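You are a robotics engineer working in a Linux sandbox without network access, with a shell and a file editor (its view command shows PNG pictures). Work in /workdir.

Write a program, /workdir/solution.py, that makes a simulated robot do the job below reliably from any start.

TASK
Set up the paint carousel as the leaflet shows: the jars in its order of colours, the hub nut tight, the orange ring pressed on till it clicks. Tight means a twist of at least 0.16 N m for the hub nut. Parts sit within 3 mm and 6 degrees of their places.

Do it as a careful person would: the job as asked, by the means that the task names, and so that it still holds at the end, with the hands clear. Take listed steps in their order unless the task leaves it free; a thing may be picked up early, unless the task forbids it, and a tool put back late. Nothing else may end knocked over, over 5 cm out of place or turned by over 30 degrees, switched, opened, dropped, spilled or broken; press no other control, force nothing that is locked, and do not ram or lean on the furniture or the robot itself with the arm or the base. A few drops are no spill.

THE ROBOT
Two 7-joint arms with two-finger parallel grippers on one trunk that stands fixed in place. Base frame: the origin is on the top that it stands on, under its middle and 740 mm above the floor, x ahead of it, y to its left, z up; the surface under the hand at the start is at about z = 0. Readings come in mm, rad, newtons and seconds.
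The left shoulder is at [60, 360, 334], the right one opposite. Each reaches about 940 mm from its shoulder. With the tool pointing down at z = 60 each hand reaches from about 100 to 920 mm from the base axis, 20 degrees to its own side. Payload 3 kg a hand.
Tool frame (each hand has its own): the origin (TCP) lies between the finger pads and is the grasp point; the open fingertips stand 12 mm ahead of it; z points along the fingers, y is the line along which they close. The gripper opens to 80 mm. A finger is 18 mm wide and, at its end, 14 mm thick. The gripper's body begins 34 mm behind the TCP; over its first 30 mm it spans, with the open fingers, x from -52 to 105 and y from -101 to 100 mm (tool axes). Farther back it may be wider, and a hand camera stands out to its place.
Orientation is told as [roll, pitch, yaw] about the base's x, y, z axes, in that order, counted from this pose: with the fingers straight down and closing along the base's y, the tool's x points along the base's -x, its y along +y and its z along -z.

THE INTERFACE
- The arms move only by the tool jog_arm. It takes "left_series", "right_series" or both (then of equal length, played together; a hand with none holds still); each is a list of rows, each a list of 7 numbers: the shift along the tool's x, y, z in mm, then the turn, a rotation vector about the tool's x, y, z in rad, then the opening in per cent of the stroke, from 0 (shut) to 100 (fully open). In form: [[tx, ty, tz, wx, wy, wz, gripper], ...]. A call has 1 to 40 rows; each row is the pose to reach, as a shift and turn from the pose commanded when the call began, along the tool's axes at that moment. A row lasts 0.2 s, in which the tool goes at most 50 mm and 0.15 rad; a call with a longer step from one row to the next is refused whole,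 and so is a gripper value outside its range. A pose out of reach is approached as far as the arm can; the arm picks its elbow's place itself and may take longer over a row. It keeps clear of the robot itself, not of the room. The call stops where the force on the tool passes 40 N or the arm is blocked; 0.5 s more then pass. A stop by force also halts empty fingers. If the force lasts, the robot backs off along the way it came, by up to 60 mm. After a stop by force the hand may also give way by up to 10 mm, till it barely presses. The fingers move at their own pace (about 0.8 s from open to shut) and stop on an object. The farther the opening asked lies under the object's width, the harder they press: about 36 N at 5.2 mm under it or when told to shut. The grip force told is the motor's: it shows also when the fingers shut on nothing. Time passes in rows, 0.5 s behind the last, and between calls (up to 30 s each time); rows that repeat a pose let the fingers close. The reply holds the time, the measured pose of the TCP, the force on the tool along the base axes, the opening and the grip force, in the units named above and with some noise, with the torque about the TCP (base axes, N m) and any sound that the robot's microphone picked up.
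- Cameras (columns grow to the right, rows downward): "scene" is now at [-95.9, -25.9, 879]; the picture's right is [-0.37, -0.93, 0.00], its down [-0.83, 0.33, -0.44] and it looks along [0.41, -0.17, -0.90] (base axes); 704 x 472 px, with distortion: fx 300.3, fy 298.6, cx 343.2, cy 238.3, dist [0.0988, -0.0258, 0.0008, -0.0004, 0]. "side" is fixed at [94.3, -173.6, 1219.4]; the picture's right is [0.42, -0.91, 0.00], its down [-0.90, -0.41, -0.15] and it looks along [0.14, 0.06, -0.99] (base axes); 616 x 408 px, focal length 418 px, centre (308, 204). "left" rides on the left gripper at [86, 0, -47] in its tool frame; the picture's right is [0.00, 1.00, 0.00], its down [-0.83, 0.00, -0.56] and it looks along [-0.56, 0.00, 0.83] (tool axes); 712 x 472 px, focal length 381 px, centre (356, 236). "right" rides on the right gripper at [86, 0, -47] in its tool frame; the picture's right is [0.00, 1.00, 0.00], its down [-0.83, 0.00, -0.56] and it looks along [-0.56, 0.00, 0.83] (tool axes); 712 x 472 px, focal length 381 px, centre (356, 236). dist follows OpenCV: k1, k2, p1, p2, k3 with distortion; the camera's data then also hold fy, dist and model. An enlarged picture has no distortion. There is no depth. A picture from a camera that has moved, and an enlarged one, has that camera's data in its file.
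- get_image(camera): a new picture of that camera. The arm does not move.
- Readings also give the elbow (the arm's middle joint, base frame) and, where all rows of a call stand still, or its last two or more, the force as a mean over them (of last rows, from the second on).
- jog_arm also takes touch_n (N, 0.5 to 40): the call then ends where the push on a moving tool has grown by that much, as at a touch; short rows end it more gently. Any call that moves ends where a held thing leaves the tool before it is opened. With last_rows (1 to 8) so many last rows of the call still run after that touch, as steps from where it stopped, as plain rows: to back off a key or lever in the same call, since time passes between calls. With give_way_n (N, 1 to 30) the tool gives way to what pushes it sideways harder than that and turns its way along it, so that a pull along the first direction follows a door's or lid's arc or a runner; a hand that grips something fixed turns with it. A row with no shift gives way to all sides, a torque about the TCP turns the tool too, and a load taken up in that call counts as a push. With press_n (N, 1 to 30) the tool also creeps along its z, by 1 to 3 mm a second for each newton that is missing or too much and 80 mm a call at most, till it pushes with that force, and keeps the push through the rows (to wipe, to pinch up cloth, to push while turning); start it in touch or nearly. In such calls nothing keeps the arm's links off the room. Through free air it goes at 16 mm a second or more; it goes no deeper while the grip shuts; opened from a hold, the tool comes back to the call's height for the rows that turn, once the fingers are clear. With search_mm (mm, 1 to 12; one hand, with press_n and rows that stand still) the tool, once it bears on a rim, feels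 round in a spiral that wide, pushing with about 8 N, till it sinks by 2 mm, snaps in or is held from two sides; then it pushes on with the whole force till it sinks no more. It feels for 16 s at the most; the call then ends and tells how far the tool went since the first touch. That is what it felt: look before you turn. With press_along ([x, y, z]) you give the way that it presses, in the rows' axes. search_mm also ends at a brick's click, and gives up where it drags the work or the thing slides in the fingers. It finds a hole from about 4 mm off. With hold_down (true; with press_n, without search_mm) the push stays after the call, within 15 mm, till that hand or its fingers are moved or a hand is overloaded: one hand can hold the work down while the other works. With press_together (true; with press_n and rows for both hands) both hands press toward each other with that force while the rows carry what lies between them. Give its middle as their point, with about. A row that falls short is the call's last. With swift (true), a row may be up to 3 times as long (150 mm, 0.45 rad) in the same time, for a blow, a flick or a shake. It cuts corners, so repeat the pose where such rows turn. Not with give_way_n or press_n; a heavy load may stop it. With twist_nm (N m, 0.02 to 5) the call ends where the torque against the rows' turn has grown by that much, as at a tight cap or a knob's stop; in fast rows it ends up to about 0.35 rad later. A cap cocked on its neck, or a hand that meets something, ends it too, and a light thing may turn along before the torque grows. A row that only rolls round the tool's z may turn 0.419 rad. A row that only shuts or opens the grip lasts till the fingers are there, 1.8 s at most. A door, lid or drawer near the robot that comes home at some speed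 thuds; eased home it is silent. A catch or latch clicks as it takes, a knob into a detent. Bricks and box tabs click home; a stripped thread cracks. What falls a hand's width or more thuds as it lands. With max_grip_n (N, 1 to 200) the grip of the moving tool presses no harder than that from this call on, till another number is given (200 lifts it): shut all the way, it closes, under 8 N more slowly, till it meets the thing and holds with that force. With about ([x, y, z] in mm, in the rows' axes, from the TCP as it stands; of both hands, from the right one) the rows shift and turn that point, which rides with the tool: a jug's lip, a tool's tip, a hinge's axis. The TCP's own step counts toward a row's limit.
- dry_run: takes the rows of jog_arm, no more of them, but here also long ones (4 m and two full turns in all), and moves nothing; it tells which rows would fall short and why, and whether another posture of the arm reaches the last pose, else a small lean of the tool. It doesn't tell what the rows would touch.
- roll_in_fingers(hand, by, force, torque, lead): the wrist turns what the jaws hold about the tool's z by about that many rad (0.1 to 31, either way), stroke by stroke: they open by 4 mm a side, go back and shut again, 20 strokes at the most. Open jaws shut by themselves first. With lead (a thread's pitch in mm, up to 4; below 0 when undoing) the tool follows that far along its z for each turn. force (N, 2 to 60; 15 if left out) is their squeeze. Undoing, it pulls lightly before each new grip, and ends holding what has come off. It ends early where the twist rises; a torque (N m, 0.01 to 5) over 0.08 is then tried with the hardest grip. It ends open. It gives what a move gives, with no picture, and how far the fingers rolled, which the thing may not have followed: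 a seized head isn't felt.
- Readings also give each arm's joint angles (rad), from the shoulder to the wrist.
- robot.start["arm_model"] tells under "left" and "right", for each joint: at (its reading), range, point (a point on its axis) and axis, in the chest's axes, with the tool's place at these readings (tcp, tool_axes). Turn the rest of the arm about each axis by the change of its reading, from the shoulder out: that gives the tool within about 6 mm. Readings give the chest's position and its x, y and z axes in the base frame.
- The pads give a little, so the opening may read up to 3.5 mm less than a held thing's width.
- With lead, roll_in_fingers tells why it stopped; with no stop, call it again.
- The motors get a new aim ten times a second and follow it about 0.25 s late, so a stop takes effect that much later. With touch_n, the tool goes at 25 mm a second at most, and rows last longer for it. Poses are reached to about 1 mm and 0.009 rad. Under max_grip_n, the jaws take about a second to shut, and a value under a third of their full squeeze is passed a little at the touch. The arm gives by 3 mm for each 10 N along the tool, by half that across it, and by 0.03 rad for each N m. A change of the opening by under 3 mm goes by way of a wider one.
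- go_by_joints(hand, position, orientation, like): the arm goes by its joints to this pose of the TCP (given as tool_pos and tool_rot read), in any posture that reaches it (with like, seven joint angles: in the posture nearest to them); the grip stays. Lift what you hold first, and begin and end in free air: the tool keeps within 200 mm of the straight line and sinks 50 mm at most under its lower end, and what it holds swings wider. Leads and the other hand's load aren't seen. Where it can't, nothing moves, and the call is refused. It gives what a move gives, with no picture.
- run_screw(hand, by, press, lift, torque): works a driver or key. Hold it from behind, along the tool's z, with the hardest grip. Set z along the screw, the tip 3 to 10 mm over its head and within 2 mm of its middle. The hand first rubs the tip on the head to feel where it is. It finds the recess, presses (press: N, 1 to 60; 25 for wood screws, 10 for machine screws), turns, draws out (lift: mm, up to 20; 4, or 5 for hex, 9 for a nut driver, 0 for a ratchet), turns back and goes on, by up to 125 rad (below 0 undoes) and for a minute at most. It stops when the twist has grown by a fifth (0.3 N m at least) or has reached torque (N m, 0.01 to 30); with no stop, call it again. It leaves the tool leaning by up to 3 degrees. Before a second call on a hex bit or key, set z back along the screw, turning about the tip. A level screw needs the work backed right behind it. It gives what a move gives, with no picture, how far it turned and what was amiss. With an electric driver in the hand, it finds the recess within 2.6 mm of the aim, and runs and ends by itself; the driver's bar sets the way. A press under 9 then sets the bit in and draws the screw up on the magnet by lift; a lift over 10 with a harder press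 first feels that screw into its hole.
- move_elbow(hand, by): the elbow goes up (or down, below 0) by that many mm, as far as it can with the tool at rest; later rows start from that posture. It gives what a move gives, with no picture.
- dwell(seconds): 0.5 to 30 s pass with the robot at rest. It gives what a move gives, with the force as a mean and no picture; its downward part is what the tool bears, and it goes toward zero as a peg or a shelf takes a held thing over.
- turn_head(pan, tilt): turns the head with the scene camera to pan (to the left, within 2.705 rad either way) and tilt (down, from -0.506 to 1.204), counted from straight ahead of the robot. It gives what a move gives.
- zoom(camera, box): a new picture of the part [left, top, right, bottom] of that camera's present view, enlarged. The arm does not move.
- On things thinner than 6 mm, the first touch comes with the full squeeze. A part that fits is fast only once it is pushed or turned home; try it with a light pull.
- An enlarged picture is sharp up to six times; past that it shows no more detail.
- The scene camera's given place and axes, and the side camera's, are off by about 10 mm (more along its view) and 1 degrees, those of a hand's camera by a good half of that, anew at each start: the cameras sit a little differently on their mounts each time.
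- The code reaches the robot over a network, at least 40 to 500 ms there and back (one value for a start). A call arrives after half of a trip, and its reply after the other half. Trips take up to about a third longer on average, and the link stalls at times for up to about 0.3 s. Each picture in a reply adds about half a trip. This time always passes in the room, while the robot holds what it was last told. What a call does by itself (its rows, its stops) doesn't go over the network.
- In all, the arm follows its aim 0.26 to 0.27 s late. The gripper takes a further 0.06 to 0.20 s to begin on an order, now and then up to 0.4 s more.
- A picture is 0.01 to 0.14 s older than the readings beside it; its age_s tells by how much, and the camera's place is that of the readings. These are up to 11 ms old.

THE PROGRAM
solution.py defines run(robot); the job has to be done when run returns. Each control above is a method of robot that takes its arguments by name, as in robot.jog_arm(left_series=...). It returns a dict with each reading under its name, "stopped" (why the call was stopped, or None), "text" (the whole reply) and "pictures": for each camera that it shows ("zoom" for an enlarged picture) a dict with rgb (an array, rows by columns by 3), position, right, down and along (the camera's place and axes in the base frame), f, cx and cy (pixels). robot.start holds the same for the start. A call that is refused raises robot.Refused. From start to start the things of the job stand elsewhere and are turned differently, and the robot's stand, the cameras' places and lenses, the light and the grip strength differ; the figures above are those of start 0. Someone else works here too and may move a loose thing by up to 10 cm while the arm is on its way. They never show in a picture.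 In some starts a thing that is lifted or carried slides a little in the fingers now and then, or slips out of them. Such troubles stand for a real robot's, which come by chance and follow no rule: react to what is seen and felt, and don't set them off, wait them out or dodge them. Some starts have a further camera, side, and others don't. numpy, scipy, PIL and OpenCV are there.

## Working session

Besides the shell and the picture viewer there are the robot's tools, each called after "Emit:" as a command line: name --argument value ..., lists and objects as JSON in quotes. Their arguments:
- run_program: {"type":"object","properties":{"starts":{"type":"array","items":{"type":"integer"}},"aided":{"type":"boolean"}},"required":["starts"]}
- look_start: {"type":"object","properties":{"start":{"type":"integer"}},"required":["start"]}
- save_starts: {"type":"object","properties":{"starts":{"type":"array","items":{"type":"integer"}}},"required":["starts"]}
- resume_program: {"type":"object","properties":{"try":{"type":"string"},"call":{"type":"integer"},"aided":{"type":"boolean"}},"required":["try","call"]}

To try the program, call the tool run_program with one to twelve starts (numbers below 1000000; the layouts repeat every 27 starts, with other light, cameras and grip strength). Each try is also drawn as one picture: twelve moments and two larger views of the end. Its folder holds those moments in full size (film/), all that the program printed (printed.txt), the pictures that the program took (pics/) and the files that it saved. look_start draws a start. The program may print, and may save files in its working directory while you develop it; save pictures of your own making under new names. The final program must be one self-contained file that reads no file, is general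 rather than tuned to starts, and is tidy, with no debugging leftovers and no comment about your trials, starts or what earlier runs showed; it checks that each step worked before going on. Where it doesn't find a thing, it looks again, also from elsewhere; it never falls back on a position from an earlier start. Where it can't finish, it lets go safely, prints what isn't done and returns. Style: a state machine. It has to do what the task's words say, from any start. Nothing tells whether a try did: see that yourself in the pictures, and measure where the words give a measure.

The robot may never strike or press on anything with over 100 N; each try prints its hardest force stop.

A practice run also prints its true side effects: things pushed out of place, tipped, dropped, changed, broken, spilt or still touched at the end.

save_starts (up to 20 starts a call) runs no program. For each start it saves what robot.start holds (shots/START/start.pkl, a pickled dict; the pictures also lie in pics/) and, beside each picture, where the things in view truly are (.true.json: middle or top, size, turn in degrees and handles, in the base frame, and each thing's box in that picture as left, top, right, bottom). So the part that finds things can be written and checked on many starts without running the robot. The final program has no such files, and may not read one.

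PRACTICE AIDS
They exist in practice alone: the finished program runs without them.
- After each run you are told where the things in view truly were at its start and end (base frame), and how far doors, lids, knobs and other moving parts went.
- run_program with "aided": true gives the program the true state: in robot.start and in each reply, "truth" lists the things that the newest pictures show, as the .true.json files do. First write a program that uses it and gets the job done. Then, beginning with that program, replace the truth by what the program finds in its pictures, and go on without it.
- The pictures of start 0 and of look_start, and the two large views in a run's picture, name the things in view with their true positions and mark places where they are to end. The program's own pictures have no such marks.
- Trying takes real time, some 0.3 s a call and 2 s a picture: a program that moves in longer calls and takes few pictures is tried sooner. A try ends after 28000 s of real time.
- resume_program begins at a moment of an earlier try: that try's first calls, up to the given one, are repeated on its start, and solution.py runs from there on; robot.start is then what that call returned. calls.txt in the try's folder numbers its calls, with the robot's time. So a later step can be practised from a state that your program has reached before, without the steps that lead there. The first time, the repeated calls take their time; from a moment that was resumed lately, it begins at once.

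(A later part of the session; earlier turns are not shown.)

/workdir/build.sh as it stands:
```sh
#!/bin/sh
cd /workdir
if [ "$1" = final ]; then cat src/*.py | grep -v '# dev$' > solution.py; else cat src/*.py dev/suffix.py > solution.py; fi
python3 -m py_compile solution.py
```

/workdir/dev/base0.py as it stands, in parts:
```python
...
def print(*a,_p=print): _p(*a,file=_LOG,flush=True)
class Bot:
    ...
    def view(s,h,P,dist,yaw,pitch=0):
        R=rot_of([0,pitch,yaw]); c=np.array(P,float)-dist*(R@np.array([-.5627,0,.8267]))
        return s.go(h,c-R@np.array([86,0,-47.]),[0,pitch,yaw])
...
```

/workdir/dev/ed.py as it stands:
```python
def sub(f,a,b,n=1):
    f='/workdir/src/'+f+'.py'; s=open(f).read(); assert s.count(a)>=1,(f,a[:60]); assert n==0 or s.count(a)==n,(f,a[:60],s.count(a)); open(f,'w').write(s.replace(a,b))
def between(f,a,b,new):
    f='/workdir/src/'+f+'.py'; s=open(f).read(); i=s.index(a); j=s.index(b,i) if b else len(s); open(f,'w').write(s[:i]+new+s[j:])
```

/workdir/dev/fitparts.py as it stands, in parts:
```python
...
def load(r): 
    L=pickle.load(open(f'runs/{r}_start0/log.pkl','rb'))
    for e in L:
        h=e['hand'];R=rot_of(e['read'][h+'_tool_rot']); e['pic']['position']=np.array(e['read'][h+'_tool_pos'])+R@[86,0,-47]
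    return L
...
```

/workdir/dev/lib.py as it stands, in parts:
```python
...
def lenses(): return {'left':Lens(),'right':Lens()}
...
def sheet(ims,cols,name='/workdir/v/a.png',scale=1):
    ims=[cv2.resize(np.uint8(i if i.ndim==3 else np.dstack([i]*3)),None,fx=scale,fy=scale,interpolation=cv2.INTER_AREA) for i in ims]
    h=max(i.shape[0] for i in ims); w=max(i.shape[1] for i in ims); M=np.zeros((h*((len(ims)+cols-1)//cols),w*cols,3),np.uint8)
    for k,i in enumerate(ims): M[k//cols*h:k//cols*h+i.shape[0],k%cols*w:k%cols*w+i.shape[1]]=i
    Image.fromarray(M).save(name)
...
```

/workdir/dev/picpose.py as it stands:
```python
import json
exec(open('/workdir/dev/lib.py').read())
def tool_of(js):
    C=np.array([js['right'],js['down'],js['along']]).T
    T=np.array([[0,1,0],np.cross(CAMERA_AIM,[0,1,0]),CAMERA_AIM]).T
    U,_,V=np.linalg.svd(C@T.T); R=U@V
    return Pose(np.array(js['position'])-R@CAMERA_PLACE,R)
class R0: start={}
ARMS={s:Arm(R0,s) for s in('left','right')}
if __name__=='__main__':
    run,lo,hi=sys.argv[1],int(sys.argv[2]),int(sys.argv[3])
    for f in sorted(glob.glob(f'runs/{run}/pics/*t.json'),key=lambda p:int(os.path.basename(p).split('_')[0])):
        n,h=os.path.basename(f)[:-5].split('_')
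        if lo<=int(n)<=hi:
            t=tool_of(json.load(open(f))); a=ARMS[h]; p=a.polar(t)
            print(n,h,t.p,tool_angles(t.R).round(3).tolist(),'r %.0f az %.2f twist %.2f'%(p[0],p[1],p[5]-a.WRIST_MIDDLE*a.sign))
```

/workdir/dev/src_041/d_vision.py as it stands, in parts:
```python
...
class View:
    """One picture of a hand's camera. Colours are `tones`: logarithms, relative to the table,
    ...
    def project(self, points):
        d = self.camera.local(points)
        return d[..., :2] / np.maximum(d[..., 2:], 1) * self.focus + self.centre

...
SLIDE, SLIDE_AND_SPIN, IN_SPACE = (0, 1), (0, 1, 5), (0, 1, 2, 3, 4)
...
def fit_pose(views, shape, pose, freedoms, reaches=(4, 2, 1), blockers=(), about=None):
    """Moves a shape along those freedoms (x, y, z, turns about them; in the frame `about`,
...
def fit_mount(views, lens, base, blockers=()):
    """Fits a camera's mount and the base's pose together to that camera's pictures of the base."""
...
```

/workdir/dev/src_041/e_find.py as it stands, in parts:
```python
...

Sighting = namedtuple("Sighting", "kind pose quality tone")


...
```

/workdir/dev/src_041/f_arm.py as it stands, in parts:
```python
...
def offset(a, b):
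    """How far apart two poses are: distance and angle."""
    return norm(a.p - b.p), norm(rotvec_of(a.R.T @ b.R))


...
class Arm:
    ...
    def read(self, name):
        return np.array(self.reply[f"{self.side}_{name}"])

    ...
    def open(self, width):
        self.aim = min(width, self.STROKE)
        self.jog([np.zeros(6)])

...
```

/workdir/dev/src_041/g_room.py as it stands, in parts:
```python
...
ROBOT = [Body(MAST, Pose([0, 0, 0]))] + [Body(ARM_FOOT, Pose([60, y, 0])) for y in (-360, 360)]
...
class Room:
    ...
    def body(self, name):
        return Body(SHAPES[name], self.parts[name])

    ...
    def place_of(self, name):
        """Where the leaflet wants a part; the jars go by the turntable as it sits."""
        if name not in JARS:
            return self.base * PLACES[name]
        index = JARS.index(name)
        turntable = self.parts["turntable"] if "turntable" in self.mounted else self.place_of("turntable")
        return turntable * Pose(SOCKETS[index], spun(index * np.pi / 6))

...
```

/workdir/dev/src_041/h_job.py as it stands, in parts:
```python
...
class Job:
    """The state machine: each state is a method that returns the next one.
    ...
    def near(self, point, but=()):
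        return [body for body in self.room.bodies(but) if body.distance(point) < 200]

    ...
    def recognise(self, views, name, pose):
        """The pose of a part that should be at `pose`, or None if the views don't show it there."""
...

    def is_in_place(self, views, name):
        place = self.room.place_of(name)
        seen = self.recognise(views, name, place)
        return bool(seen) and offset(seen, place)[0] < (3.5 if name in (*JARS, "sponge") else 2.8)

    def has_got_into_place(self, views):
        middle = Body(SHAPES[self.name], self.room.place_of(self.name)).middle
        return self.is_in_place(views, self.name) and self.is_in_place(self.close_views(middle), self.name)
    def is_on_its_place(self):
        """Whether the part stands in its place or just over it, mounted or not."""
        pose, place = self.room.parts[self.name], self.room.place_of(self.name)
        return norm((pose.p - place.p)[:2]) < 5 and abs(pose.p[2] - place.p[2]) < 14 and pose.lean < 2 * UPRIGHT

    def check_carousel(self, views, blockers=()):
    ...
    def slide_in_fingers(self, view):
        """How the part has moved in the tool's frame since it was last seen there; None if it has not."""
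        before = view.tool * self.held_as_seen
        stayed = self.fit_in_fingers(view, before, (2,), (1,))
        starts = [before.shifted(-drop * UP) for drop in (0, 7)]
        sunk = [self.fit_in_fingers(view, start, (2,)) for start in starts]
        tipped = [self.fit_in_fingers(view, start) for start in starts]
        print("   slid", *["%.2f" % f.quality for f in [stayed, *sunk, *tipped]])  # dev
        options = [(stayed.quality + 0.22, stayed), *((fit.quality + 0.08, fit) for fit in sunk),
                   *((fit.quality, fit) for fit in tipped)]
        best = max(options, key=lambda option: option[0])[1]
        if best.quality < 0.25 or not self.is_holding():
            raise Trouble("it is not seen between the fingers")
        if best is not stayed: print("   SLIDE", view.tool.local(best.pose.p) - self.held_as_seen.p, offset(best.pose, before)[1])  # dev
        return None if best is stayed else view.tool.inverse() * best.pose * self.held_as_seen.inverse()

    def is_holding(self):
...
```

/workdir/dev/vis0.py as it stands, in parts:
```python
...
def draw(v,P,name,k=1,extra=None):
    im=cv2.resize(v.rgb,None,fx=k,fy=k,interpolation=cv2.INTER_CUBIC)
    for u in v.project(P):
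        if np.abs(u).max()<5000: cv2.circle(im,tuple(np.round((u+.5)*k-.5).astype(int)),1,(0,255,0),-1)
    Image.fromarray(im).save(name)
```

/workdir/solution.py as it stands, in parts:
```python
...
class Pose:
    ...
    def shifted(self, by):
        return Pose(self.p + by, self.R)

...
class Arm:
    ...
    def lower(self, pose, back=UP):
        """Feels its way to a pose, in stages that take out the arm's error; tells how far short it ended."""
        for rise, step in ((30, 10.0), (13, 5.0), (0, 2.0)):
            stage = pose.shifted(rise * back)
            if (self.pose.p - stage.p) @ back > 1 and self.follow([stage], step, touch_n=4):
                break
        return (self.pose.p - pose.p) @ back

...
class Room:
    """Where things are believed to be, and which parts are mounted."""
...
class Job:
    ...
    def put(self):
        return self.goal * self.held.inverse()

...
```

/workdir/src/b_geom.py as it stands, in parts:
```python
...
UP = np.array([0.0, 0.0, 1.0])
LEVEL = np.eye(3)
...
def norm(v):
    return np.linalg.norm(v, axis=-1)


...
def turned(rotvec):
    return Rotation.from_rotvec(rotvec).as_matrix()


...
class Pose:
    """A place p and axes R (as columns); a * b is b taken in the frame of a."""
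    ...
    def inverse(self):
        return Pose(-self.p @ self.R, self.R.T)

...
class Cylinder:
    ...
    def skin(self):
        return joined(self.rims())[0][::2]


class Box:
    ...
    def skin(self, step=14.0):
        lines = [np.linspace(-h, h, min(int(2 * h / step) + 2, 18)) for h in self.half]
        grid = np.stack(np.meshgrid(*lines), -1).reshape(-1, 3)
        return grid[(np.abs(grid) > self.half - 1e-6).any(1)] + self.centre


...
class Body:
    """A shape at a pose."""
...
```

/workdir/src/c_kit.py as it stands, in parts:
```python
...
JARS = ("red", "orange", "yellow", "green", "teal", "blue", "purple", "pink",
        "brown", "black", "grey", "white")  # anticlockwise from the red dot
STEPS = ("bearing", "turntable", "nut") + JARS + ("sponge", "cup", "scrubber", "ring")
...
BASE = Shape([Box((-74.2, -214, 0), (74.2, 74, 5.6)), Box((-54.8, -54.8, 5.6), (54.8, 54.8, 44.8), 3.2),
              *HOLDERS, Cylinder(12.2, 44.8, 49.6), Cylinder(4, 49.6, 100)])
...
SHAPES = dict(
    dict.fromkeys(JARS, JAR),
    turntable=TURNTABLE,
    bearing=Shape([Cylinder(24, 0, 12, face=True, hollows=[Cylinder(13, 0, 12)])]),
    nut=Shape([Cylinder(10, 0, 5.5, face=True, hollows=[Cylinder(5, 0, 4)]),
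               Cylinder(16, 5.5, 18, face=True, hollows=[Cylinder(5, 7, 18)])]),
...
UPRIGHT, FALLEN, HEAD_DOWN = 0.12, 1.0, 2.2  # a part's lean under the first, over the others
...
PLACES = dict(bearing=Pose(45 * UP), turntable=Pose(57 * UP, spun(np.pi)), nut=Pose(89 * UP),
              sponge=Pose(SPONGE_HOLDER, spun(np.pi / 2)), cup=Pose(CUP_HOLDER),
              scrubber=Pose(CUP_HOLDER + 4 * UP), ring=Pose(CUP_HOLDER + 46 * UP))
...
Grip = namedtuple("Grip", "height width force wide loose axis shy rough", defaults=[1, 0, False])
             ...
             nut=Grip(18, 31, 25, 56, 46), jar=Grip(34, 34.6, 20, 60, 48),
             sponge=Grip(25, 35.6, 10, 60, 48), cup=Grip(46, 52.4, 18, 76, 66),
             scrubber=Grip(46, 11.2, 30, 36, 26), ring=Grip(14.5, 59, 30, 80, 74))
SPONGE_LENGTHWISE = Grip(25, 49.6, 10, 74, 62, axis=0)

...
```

View /tmp/a.png

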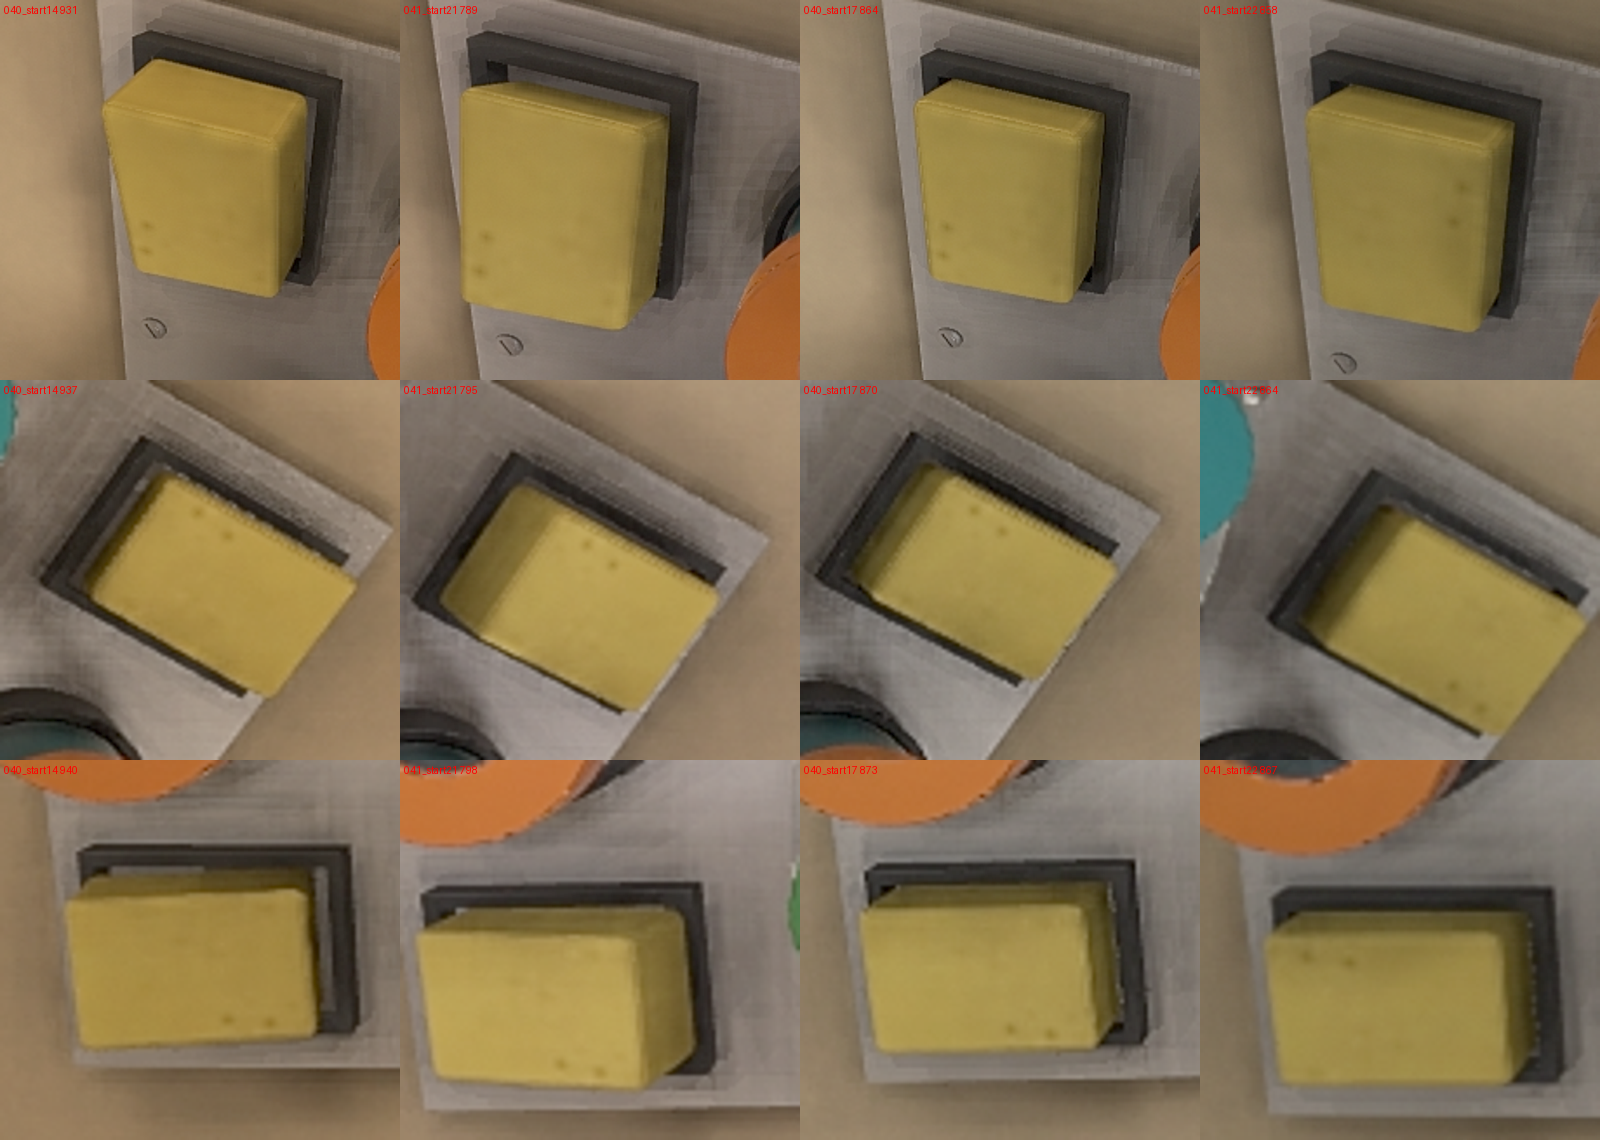

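```bash
cd /workdir; python3 - <<'EOF'
exec(open('dev/ed.py').read())
sub('c_kit','sponge=Grip(25, 35.6, 10, 60, 48)','sponge=Grip(25, 35.6, 30, 60, 48)')
sub('c_kit','SPONGE_LENGTHWISE = Grip(25, 49.6, 10, 74, 62, axis=0)','SPONGE_LENGTHWISE = Grip(25, 49.6, 30, 74, 62, axis=0)')
sub('h_job','''    def is_in_place(self, views, name):
        place = self.room.place_of(name)
        seen = self.recognise(views, name, place)
        return bool(seen) and offset(seen, place)[0] < (3.5 if name in (*JARS, "sponge") else 2.8)
''','''    def is_in_place(self, views, name):
        place = self.room.place_of(name)
        seen = self.recognise(views, name, place)
        if not seen or name == "sponge" and rides_on_rim(views, place, self.near(place.p, but=[name])):
            return False
        return offset(seen, place)[0] < (3.5 if name in (*JARS, "sponge") else 2.8)
''')
sub('h_job','''        """Whether the part stands in its place or just over it, mounted or not."""
        pose, place = self.room.parts[self.name], self.room.place_of(self.name)
        return norm((pose.p - place.p)[:2]) < 5 and abs(pose.p[2] - place.p[2]) < 14 and pose.lean < 2 * UPRIGHT
''','''        """Whether the part stands in its place or just over it, so that it can be mounted from there."""
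        pose, place = self.room.parts[self.name], self.room.place_of(self.name)
        is_near = norm((pose.p - place.p)[:2]) < 5 and abs(pose.p[2] - place.p[2]) < 14
        return is_near and pose.lean < 2 * UPRIGHT and self.name != "sponge"
''')
sub('h_job','''        """How the part has moved in the tool's frame since it was last seen there; None if it has not."""''',
'''        """How the part has moved in the tool's frame since it was last seen there;
        None if by less than one picture can tell."""''')
sub('h_job','''        return None if best is stayed else view.tool.inverse() * best.pose * self.held_as_seen.inverse()
''','''        distance, angle = offset(best.pose, before)
        if distance < 3 and angle < UPRIGHT:
            return None
        return view.tool.inverse() * best.pose * self.held_as_seen.inverse()
''')
sub('e_find','''Sighting = namedtuple("Sighting", "kind pose quality tone")
''','''def rides_on_rim(views, place, blockers):
    """Whether the sponge has an end or a side on its holder's rim; its outline is then nearly the same."""
    shape = SHAPES["sponge"]
    shifts = [side * LEVEL[axis] for axis in (0, 1) for side in (-1, 1)]
    starts = [place] + [place * Pose(4 * (shift + UP), turned(0.19 * np.cross(shift, UP))) for shift in shifts]
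    fits = [fit_pose(views, shape, start, range(6), (4, 3, 2, 1.5), blockers) for start in starts]
    best = max(fits, key=lambda fit: fit.quality)
    print("   rim", *["%.1f:%.2f" % (Body(shape, f.pose).skin()[:, 2].max() - place.p[2] - shape.height, f.quality) for f in fits])  # dev
    return Body(shape, best.pose).skin()[:, 2].max() > place.p[2] + shape.height + 5.5


Sighting = namedtuple("Sighting", "kind pose quality tone")
''')
EOF
cat > dev/rimcheck.py <<'EOF'
exec(open('/workdir/dev/picpose.py').read().split("if __name__")[0])
import builtins; pr=builtins.print; print=lambda *a:pr(*a[1:],end=' => ') if a[0]=='   rim' else None
for arg in sys.argv[1:]:
    run,x,y=arg.split(','); d=f'runs/{run}/pics/'; le=lenses(); base=Pose([float(x),float(y),0])
    P=sorted((int(n),h) for n,h in (os.path.basename(p)[:-4].split('_') for p in glob.glob(d+'*t.png')) if int(n))
    J={p:json.load(open(f'{d}{p[0]:03d}_{p[1]}.json')) for p in P}
    def V(n,h,op=80):
        js=dict(J[n,h]); js['rgb']=np.array(Image.open(f'{d}{n:03d}_{h}.png').convert('RGB'))
        return View(js,tool_of(js),op,le[h])
    B={h:fit_mount([V(*p) for p in P if p[1]==h and p in P[:10]],le[h],base,ROBOT).pose for h in le}
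    j=Job(R0); r=j.room
    ver=[p for p in P if norm(tool_of(J[p]).p-(base*PLACES['sponge']).p-85*UP)<16][-1]
    last=[p for p in P if p[0]<1112][-2:]
    for tag,ps,steps in(('verify',[ver],STEPS[:16]),('inspect',last,STEPS)):
        r.base=B[ps[0][1]]; r.mounted=set()
        for n in steps: r.parts[n]=r.place_of(n); r.mounted.add(n)
        pl=r.place_of('sponge'); pr(run,tag,ps[0],end=' '); pr(rides_on_rim([V(*p,48 if tag=='verify' else 80) for p in ps],pl,j.near(pl.p,['sponge'])))
EOF
python3 dev/rimcheck.py 040_start14,370,-110 040_start15,370,-160 040_start16,370,-10 040_start17,370,-110 041_start18,370,-110 041_start19,370,190 041_start20,370,-160 041_start21,370,-110 041_start22,370,-110 041_start23,270,-10; cat dev/drop.py | head -40
```

```text
040_start14 verify (855, 'left') 7.9:1.00 7.9:0.98 7.8:0.97 8.0:0.95 7.8:0.97 => True
040_start14 inspect (937, 'left') 9.6:0.68 9.1:0.79 8.8:0.66 9.7:0.69 15.2:0.59 => True
040_start15 verify (770, 'right') 7.2:0.65 15.7:0.63 13.9:0.52 16.3:0.65 9.4:0.59 => True
040_start15 inspect (877, 'left') 1.5:0.67 1.5:0.70 1.5:0.71 1.5:0.74 1.6:0.68 => False
040_start16 verify (731, 'right') 1.9:0.86 7.4:0.74 1.9:0.99 14.8:0.64 9.2:0.58 => False
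040_start16 inspect (839, 'left') 3.2:0.77 8.9:0.55 3.1:0.75 3.1:0.79 3.1:0.76 => False
040_start17 verify (661, 'right') 14.0:0.55 18.1:0.59 17.1:0.58 13.3:0.57 12.1:0.55 => True
040_start17 inspect (870, 'left') 0.6:0.69 0.6:0.71 0.7:0.68 0.3:0.71 8.6:0.54 => False
041_start18 verify (732, 'right') 1.9:0.94 14.4:0.58 1.9:0.96 11.5:0.60 11.0:0.56 => False
041_start18 inspect (840, 'left') 1.4:0.77 1.3:0.76 1.1:0.77 1.4:0.78 1.3:0.74 => False
041_start19 verify (886, 'right') 1.8:0.93 1.0:0.88 1.8:0.90 1.6:0.87 1.7:0.96 => False
041_start19 inspect (1061, 'left') 1.6:0.76 1.6:0.77 1.4:0.76 1.9:0.83 2.0:0.72 => False
041_start20 verify (888, 'right') 8.5:0.76 14.9:0.59 1.2:0.99 18.4:0.66 9.1:0.63 => False
041_start20 inspect (998, 'left') 1.4:0.81 1.4:0.85 1.4:0.82 1.4:0.82 6.4:0.57 => False
041_start21 verify (639, 'right') 10.8:0.66 21.1:0.50 16.6:0.67 17.3:0.54 15.4:0.75 => True
041_start21 inspect (795, 'left') 7.0:0.67 5.8:0.59 7.1:0.70 6.9:0.67 7.8:0.68 => True
041_start22 verify (781, 'right') 8.6:0.64 14.2:0.64 16.2:0.57 17.0:0.58 8.7:0.63 => True
041_start22 inspect (864, 'left') 1.6:0.76 1.5:0.71 1.2:0.71 1.0:0.76 4.3:0.63 => False
041_start23 verify (1022, 'left') 11.5:0.93 11.4:0.91 11.5:0.94 15.1:0.67 11.5:0.93 => True
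041_start23 inspect (1107, 'left') 9.1:0.78 9.5:0.49 9.7:0.79 4.8:0.52 12.9:0.39 => True

# ---- experiment: drop parts on the way
import os as _os
_S=int(_os.getcwd().split('start')[-1]); _RNG=np.random.default_rng(_S); _DROPPED=Counter()
_carry=Job.carry
def carry(self):
    n=self.name
    if self.aside or _DROPPED[n]>=_PLAN.get(n,0): return _carry(self)
    _DROPPED[n]+=1; arm=self.arm; top,hover,_=self.move.ladder
    arm.go([hover],step=20.0)
    P=subdivided([arm.pose,top]+self.move.route,30.0)
    near=[k for k,p in enumerate(P) if BASE.distance(self.room.base.local(p.at_height(3).p))<(113 if n=='turntable' else 10) or norm((p.p-self.room.base.p)[:2])<135]
    k=max(int(_RNG.choice(near))-2,0); print('DROP',n,k,len(P),P[k].p,P[min(k+2,len(P)-1)].p-self.room.base.p)
    if k>30: arm.go(P[:k-20],step=31.); P=P[k-20:]; k=20
    Q=(P+P[-1:]*6)[:k+6]; rows=arm.rows_through(Q)
    arm.note(arm.robot.jog_arm(**{arm.side+'_series':[[*map(float,r),0 if j<k else min(100,(self.grip.width+16)/.8)] for j,r in enumerate(Q and rows)]}))
    arm.jog([np.zeros(6)]*2)
    raise Trouble('dropped on purpose')
Job.carry=carry
_PLAN=dict.fromkeys(('nut','teal','grey','black','sponge','ring') if _S%2 else ('nut','brown','grey','white','cup','scrubber'),1)
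```

```bash
cd /workdir; cat > dev/rim2.py <<'EOF'
exec(open('/workdir/dev/picpose.py').read().split("if __name__")[0])
def crop(v,body,k=3,half=90,extra=(),bl=()):
    im=draw(v,[body,*extra],k); c=((v.project(body.middle)+.5)*k).astype(int); H=int(half*k)
    im=np.pad(im,((H,H),(H,H),(0,0))); return cv2.resize(im[c[1]:c[1]+2*H,c[0]:c[0]+2*H],(400,400),interpolation=cv2.INTER_AREA)
ims=[]; keep=[]
for arg in sys.argv[1:]:
    run,x,y=arg.split(','); d=f'runs/{run}/pics/'; le=lenses(); base=Pose([float(x),float(y),0])
    P=sorted((int(n),h) for n,h in (os.path.basename(p)[:-4].split('_') for p in glob.glob(d+'*t.png')) if int(n))
    J={p:json.load(open(f'{d}{p[0]:03d}_{p[1]}.json')) for p in P}
    def V(n,h,op=80):
        js=dict(J[n,h]); js['rgb']=np.array(Image.open(f'{d}{n:03d}_{h}.png').convert('RGB'))
        return View(js,tool_of(js),op,le[h])
    ver=[p for p in P if norm(tool_of(J[p]).p-(base*PLACES['sponge']).p-85*UP)<16][-1]; h=ver[1]
    f=fit_mount([V(*p) for p in P if p[1]==h and p in P[:10]],le[h],base,ROBOT); print(run,f.pose.p,f[1:],le[h].mount.p)
    v=V(*ver,48); pl=f.pose*PLACES['sponge']; S=SHAPES['sponge']; bl=[Body(BASE,f.pose)]
    g=fit_pose([v],S,pl,SLIDE_AND_SPIN,(6,4,2,1.5),bl); k=fit_pose([v],S,g.pose,range(6),(2,1.5,1),bl); m=fit_pose([v],S,pl,range(6),(4,3,2,1.5),bl)
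    for a in(g,k,m): print('  ',a.pose.p-pl.p,'%.2f q %.2f'%(a.pose.lean,a.quality))
    ims+=[crop(v,Body(S,g.pose),half=110,extra=bl),crop(v,Body(S,m.pose),half=110)]
sheet(ims,4,'/tmp/a.png')
EOF
python3 dev/rim2.py 040_start15,370,-160 040_start17,370,-110 041_start21,370,-110 041_start22,370,-110 040_start14,370,-110 041_start23,270,-10
```

```text
040_start15 [ 370.44 -160.45    0.  ] (np.float64(0.7601765571358509), 2039) [-1.38  0.33 -2.05]
   [-0.58 -2.08  0.  ] 0.00 q 0.69
   [-0.45 -0.83  0.89] 0.05 q 0.90
   [ 1.73 -4.99  5.42] 0.11 q 0.65
040_start17 [ 369.59 -109.65    0.  ] (np.float64(0.7755775577557755), 2121) [-0.62 -0.01 -3.96]
   [ 0.76 -1.23  0.  ] 0.00 q 1.00
   [ 0.7  -1.25  0.16] 0.00 q 0.99
   [  2.29 -11.58  10.51] 0.12 q 0.55
041_start21 [ 369.95 -109.56    0.  ] (np.float64(0.7354900095147479), 2102) [  1.19   0.76 -11.34]
   [-2.37 -2.35  0.  ] 0.00 q 0.41
   [-1.53 -8.84  1.4 ] 0.15 q 0.49
   [ -0.63 -10.95   7.31] 0.13 q 0.66
041_start22 [ 370.4  -110.24    0.  ] (np.float64(0.7345559845559846), 2072) [4.27 2.48 6.19]
   [-0.86 -0.75  0.  ] 0.00 q 0.94
   [-0.97 -0.92  0.46] 0.01 q 0.94
   [ 0.91 -6.34  5.9 ] 0.10 q 0.64
040_start14 [ 369.53 -111.43    0.  ] (np.float64(0.751660026560425), 1506) [ 0.34  8.43 -3.49]
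   [-0.09  1.59 -0.  ] 0.00 q 0.50
   [ 0.35 -2.38  4.54] 0.14 q 0.94
   [ 0.42 -2.36  4.53] 0.14 q 1.00
041_start23 [268.73  -9.94   0.  ] (np.float64(0.718645948945616), 1802) [ 1.93 -0.51 -2.31]
   [-1.   -0.15  0.  ] 0.00 q 0.56
   [-0.81  5.81  5.95] 0.25 q 0.85
   [-0.74  5.88  5.91] 0.25 q 0.93
```

View /tmp/a.png

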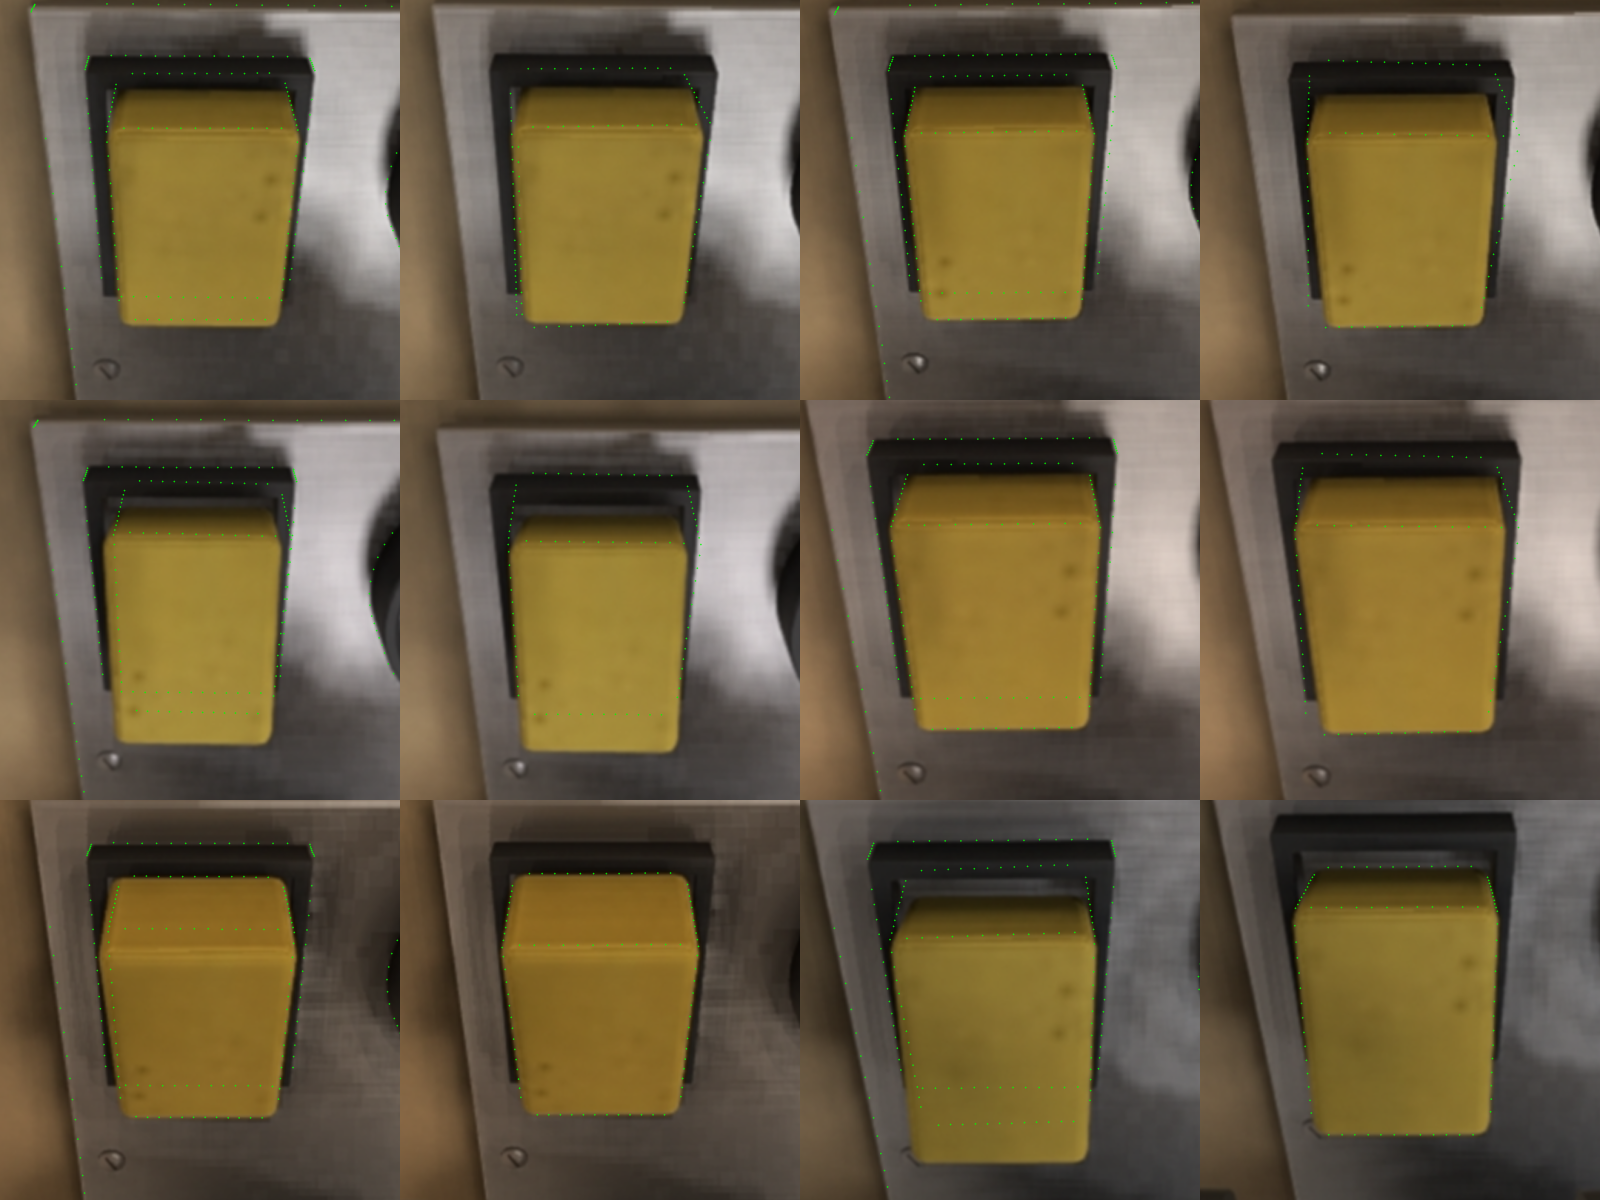

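```bash
cd /workdir; python3 - <<'EOF'
exec(open('dev/ed.py').read())
sub('e_find','''    starts = [place] + [place * Pose(4 * (shift + UP), turned(0.19 * np.cross(shift, UP))) for shift in shifts]
    fits = [fit_pose(views, shape, start, range(6), (4, 3, 2, 1.5), blockers) for start in starts]
''','''    rests = [place] + [place * Pose(5 * shift + 4.5 * UP, turned(0.19 * np.cross(shift, UP))) for shift in shifts]
    fits = [fit_pose(views, shape, rest, SLIDE, (4, 2), blockers) for rest in rests]
    fits = [fit_pose(views, shape, fit.pose, range(6), (2, 1.5, 1), blockers) for fit in fits]
''')
EOF
python3 dev/rimcheck.py 040_start14,370,-110 040_start15,370,-160 040_start16,370,-10 040_start17,370,-110 041_start18,370,-110 041_start19,370,190 041_start20,370,-160 041_start21,370,-110 041_start22,370,-110 041_start23,270,-10
```

```text
040_start14 verify (855, 'left') 8.0:0.92 8.7:0.95 8.0:0.85 13.9:0.50 7.8:0.95 => True
040_start14 inspect (937, 'left') 10.0:0.73 9.0:0.74 7.2:0.53 8.2:0.62 11.5:0.57 => True
040_start15 verify (770, 'right') 2.3:0.91 7.6:0.72 2.3:0.88 12.8:0.59 9.2:0.62 => False
040_start15 inspect (877, 'left') 1.3:0.64 8.2:0.48 4.3:0.57 11.4:0.45 8.4:0.57 => False
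040_start16 verify (731, 'right') 1.9:0.94 7.2:0.65 1.9:0.94 12.4:0.58 9.4:0.60 => False
040_start16 inspect (839, 'left') 3.0:0.78 10.8:0.58 8.7:0.56 3.3:0.78 11.5:0.60 => False
040_start17 verify (661, 'right') 0.3:0.99 7.4:0.71 10.4:0.63 10.6:0.59 10.5:0.65 => False
040_start17 inspect (870, 'left') 0.1:0.69 5.6:0.43 -0.3:0.51 9.5:0.50 8.7:0.52 => False
041_start18 verify (732, 'right') 1.8:0.91 7.5:0.65 7.4:0.69 9.7:0.61 1.9:0.90 => False
041_start18 inspect (840, 'left') 1.3:0.74 5.9:0.55 9.9:0.62 1.4:0.74 10.1:0.45 => False
041_start19 verify (886, 'right') 1.0:0.93 8.9:0.70 1.8:0.88 1.0:0.87 1.8:0.75 => False
041_start19 inspect (1061, 'left') 1.9:0.81 1.0:0.79 8.8:0.63 8.3:0.45 6.7:0.46 => False
041_start20 verify (888, 'right') 1.1:0.97 2.7:0.68 13.0:0.65 12.6:0.68 9.0:0.70 => False
041_start20 inspect (998, 'left') 1.4:0.82 0.3:0.46 2.2:0.69 9.3:0.48 8.1:0.58 => False
041_start21 verify (639, 'right') 8.0:0.53 11.3:0.55 10.2:0.93 18.5:0.47 14.5:0.66 => True
041_start21 inspect (795, 'left') 6.8:0.66 8.4:0.61 7.7:0.71 6.6:0.44 10.6:0.55 => True
041_start22 verify (781, 'right') 0.7:0.94 9.9:0.64 5.6:0.66 11.8:0.60 9.0:0.66 => False
041_start22 inspect (864, 'left') 1.6:0.72 7.7:0.44 3.8:0.58 8.2:0.42 7.2:0.58 => False
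041_start23 verify (1022, 'left') 11.4:0.82 9.5:0.67 11.3:0.88 15.0:0.68 12.2:0.55 => True
041_start23 inspect (1107, 'left') 8.3:0.74 6.9:0.48 9.1:0.78 5.5:0.43 5.5:0.36 => True
```

```bash
cd /workdir; python3 - <<'EOF'
exec(open('dev/ed.py').read())
sub('e_find','''    best = max(fits, key=lambda fit: fit.quality)
    print("   rim"''','''    best = max(fits, key=lambda fit: fit.quality + 0.06 * (fit is fits[0]))
    print("   rim"''')
EOF
cat > dev/spongeloop.py <<'EOF'

# ---- experiment: seat the sponge again and again
import os as _os
_S=int(_os.getcwd().split('start')[-1])
_CASES={20:[(0,0,0),(0,-2.5,0),(2,2,0),(0,4.5,0),(0,-6,1),(0,0,0)],
        50:[(0,0,0),(0,2.5,0),(-2,0,0),(0,-4.5,0),(0,6,1),(0,0,0),(5,0,1),(0,0,0),(-1.5,-2,0)]}[_S]
_choose,_seat,_verify=Job.choose,Job.seat,Job.verify
def choose(self):
    if _S==20 and self.asides['teal']==0: return _choose(self)
    Room.waiting=lambda r:[n for n in('sponge',)+STEPS[:15]+STEPS[16:] if n not in r.mounted]
    if 'sponge' in self.room.mounted:
        if not _CASES or _tm.time()-_T0>1000: return None
        self.room.mounted.discard('sponge'); self.asides.clear(); self.troubles.clear(); self.room.shunned.clear(); self.hemmed_in={}
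        return self.set_aside
    return _choose(self)
def seat(self):
    if self.name!='sponge' or not _CASES: return _seat(self)
    x,y,leave=_CASES.pop(0); print('CASE',x,y,leave); self.goal=self.goal.shifted(np.array([x,y,0.]))
    if leave: self.arm.lower(self.put()); return self.release
    return _seat(self)
Job.choose,Job.seat=choose,seat
EOF
./build.sh && cat dev/spongeloop.py >> solution.py
```

```text
(no output)
```

Emit:
run_program --starts '[20,50]' --aided true

```text
start 20: the program ran to its end; ended at 1729 s after 1080 calls; force stops 0; side effects: none; picture: runs/042_start20/film.png
truly, at the start (base frame, mm): thrust bearing middle [167.0, -80.0, 6.0], turned -142.0 degrees; turntable middle [372.0, -569.0, 16.0], turned -98.0 degrees; red paint jar middle [126.0, 218.0, 21.0], turned 141.0 degrees; orange paint jar middle [75.0, 54.0, 21.0], turned -167.0 degrees; yellow paint jar middle [514.0, -87.0, 21.0], turned -100.0 degrees; green paint jar middle [444.0, -40.0, 21.0], turned 20.0 degrees; teal paint jar middle [86.0, -65.0, 21.0], turned 16.0 degrees; blue paint jar middle [207.0, -187.0, 21.0], turned -145.0 degrees; purple paint jar middle [329.0, 139.0, 21.0], turned 16.0 degrees; pink paint jar middle [364.0, 222.0, 21.0], turned -61.0 degrees; brown paint jar middle [450.0, 123.0, 21.0], turned 144.0 degrees; black paint jar middle [593.0, 5.0, 21.0], turned -93.0 degrees; grey paint jar middle [488.0, 209.0, 21.0], turned 42.0 degrees; white paint jar middle [255.0, 271.0, 21.0], turned 131.0 degrees; rinse cup middle [497.0, 318.0, 28.0], turned 59.0 degrees; brush scrubber middle [313.0, -48.0, 24.0], turned -74.0 degrees
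truly, at the end (base frame, mm): thrust bearing middle [370.0, -161.0, 51.0], turned -101.0 degrees; turntable middle [370.0, -161.0, 73.0], turned -89.0 degrees; red paint jar middle [282.0, -162.0, 83.0], turned 142.0 degrees; orange paint jar middle [294.0, -205.0, 83.0], turned 178.0 degrees; yellow paint jar middle [327.0, -238.0, 83.0], turned -10.0 degrees; green paint jar middle [371.0, -248.0, 83.0], turned -70.0 degrees; teal paint jar middle [415.0, -236.0, 83.0], turned 92.0 degrees; blue paint jar middle [448.0, -204.0, 83.0], turned 94.0 degrees; purple paint jar middle [458.0, -160.0, 83.0], turned 1.0 degrees; pink paint jar middle [446.0, -116.0, 83.0], turned -75.0 degrees; brown paint jar middle [413.0, -85.0, 83.0], turned 160.0 degrees; black paint jar middle [369.0, -73.0, 83.0], turned -93.0 degrees; grey paint jar middle [326.0, -85.0, 83.0], turned -62.0 degrees; white paint jar middle [294.0, -118.0, 83.0], turned 77.0 degrees; rinse cup middle [334.0, -335.0, 33.0], turned -102.0 degrees; brush scrubber middle [336.0, -335.0, 33.0], turned -84.0 degrees
left: [] {'sponge': 2, 'red': 3, 'white': 1}

start 50: the program ran to its end; ended at 898 s after 552 calls; force stops 0; side effects: none; picture: runs/042_start50/film.png
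truly, at the start (base frame, mm): thrust bearing middle [114.0, -162.0, 6.0], turned 157.0 degrees; turntable middle [369.0, -457.0, 16.0], turned -177.0 degrees; red paint jar middle [318.0, 322.0, 21.0], turned -143.0 degrees; orange paint jar middle [-34.0, 133.0, 21.0], turned -132.0 degrees; yellow paint jar middle [133.0, -78.0, 21.0], turned 125.0 degrees; green paint jar middle [484.0, 409.0, 21.0], turned 13.0 degrees; teal paint jar middle [308.0, 166.0, 21.0], turned -21.0 degrees; blue paint jar middle [177.0, 167.0, 21.0], turned 115.0 degrees; purple paint jar middle [256.0, 97.0, 21.0], turned 138.0 degrees; pink paint jar middle [257.0, 396.0, 21.0], turned 1.0 degrees; brown paint jar middle [246.0, 158.0, 21.0], turned -16.0 degrees; black paint jar middle [414.0, 477.0, 21.0], turned -120.0 degrees; grey paint jar middle [328.0, 234.0, 21.0], turned -137.0 degrees; white paint jar middle [337.0, 449.0, 21.0], turned -77.0 degrees; rinse cup middle [367.0, 94.0, 28.0], turned 172.0 degrees; brush scrubber middle [420.0, 168.0, 24.0], turned 123.0 degrees
truly, at the end (base frame, mm): thrust bearing middle [114.0, -162.0, 6.0], turned 157.0 degrees; turntable middle [369.0, -457.0, 16.0], turned -177.0 degrees; red paint jar middle [318.0, 322.0, 21.0], turned -143.0 degrees; orange paint jar middle [-34.0, 133.0, 21.0], turned -132.0 degrees; yellow paint jar middle [133.0, -78.0, 21.0], turned 125.0 degrees; green paint jar middle [484.0, 409.0, 21.0], turned 13.0 degrees; teal paint jar middle [308.0, 166.0, 21.0], turned -21.0 degrees; blue paint jar middle [177.0, 167.0, 21.0], turned 115.0 degrees; purple paint jar middle [256.0, 97.0, 21.0], turned 138.0 degrees; pink paint jar middle [257.0, 396.0, 21.0], turned 1.0 degrees; brown paint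 jar middle [246.0, 158.0, 21.0], turned -16.0 degrees; black paint jar middle [414.0, 477.0, 21.0], turned -120.0 degrees; grey paint jar middle [328.0, 234.0, 21.0], turned -137.0 degrees; white paint jar middle [337.0, 449.0, 21.0], turned -77.0 degrees; rinse cup middle [367.0, 94.0, 28.0], turned 172.0 degrees; brush scrubber middle [420.0, 168.0, 24.0], turned 123.0 degrees
left: ['bearing', 'turntable', 'nut', 'red', 'orange', 'yellow', 'green', 'teal', 'blue', 'purple', 'pink', 'brown', 'black', 'grey', 'white', 'cup', 'scrubber', 'ring'] {'sponge': 1}
```

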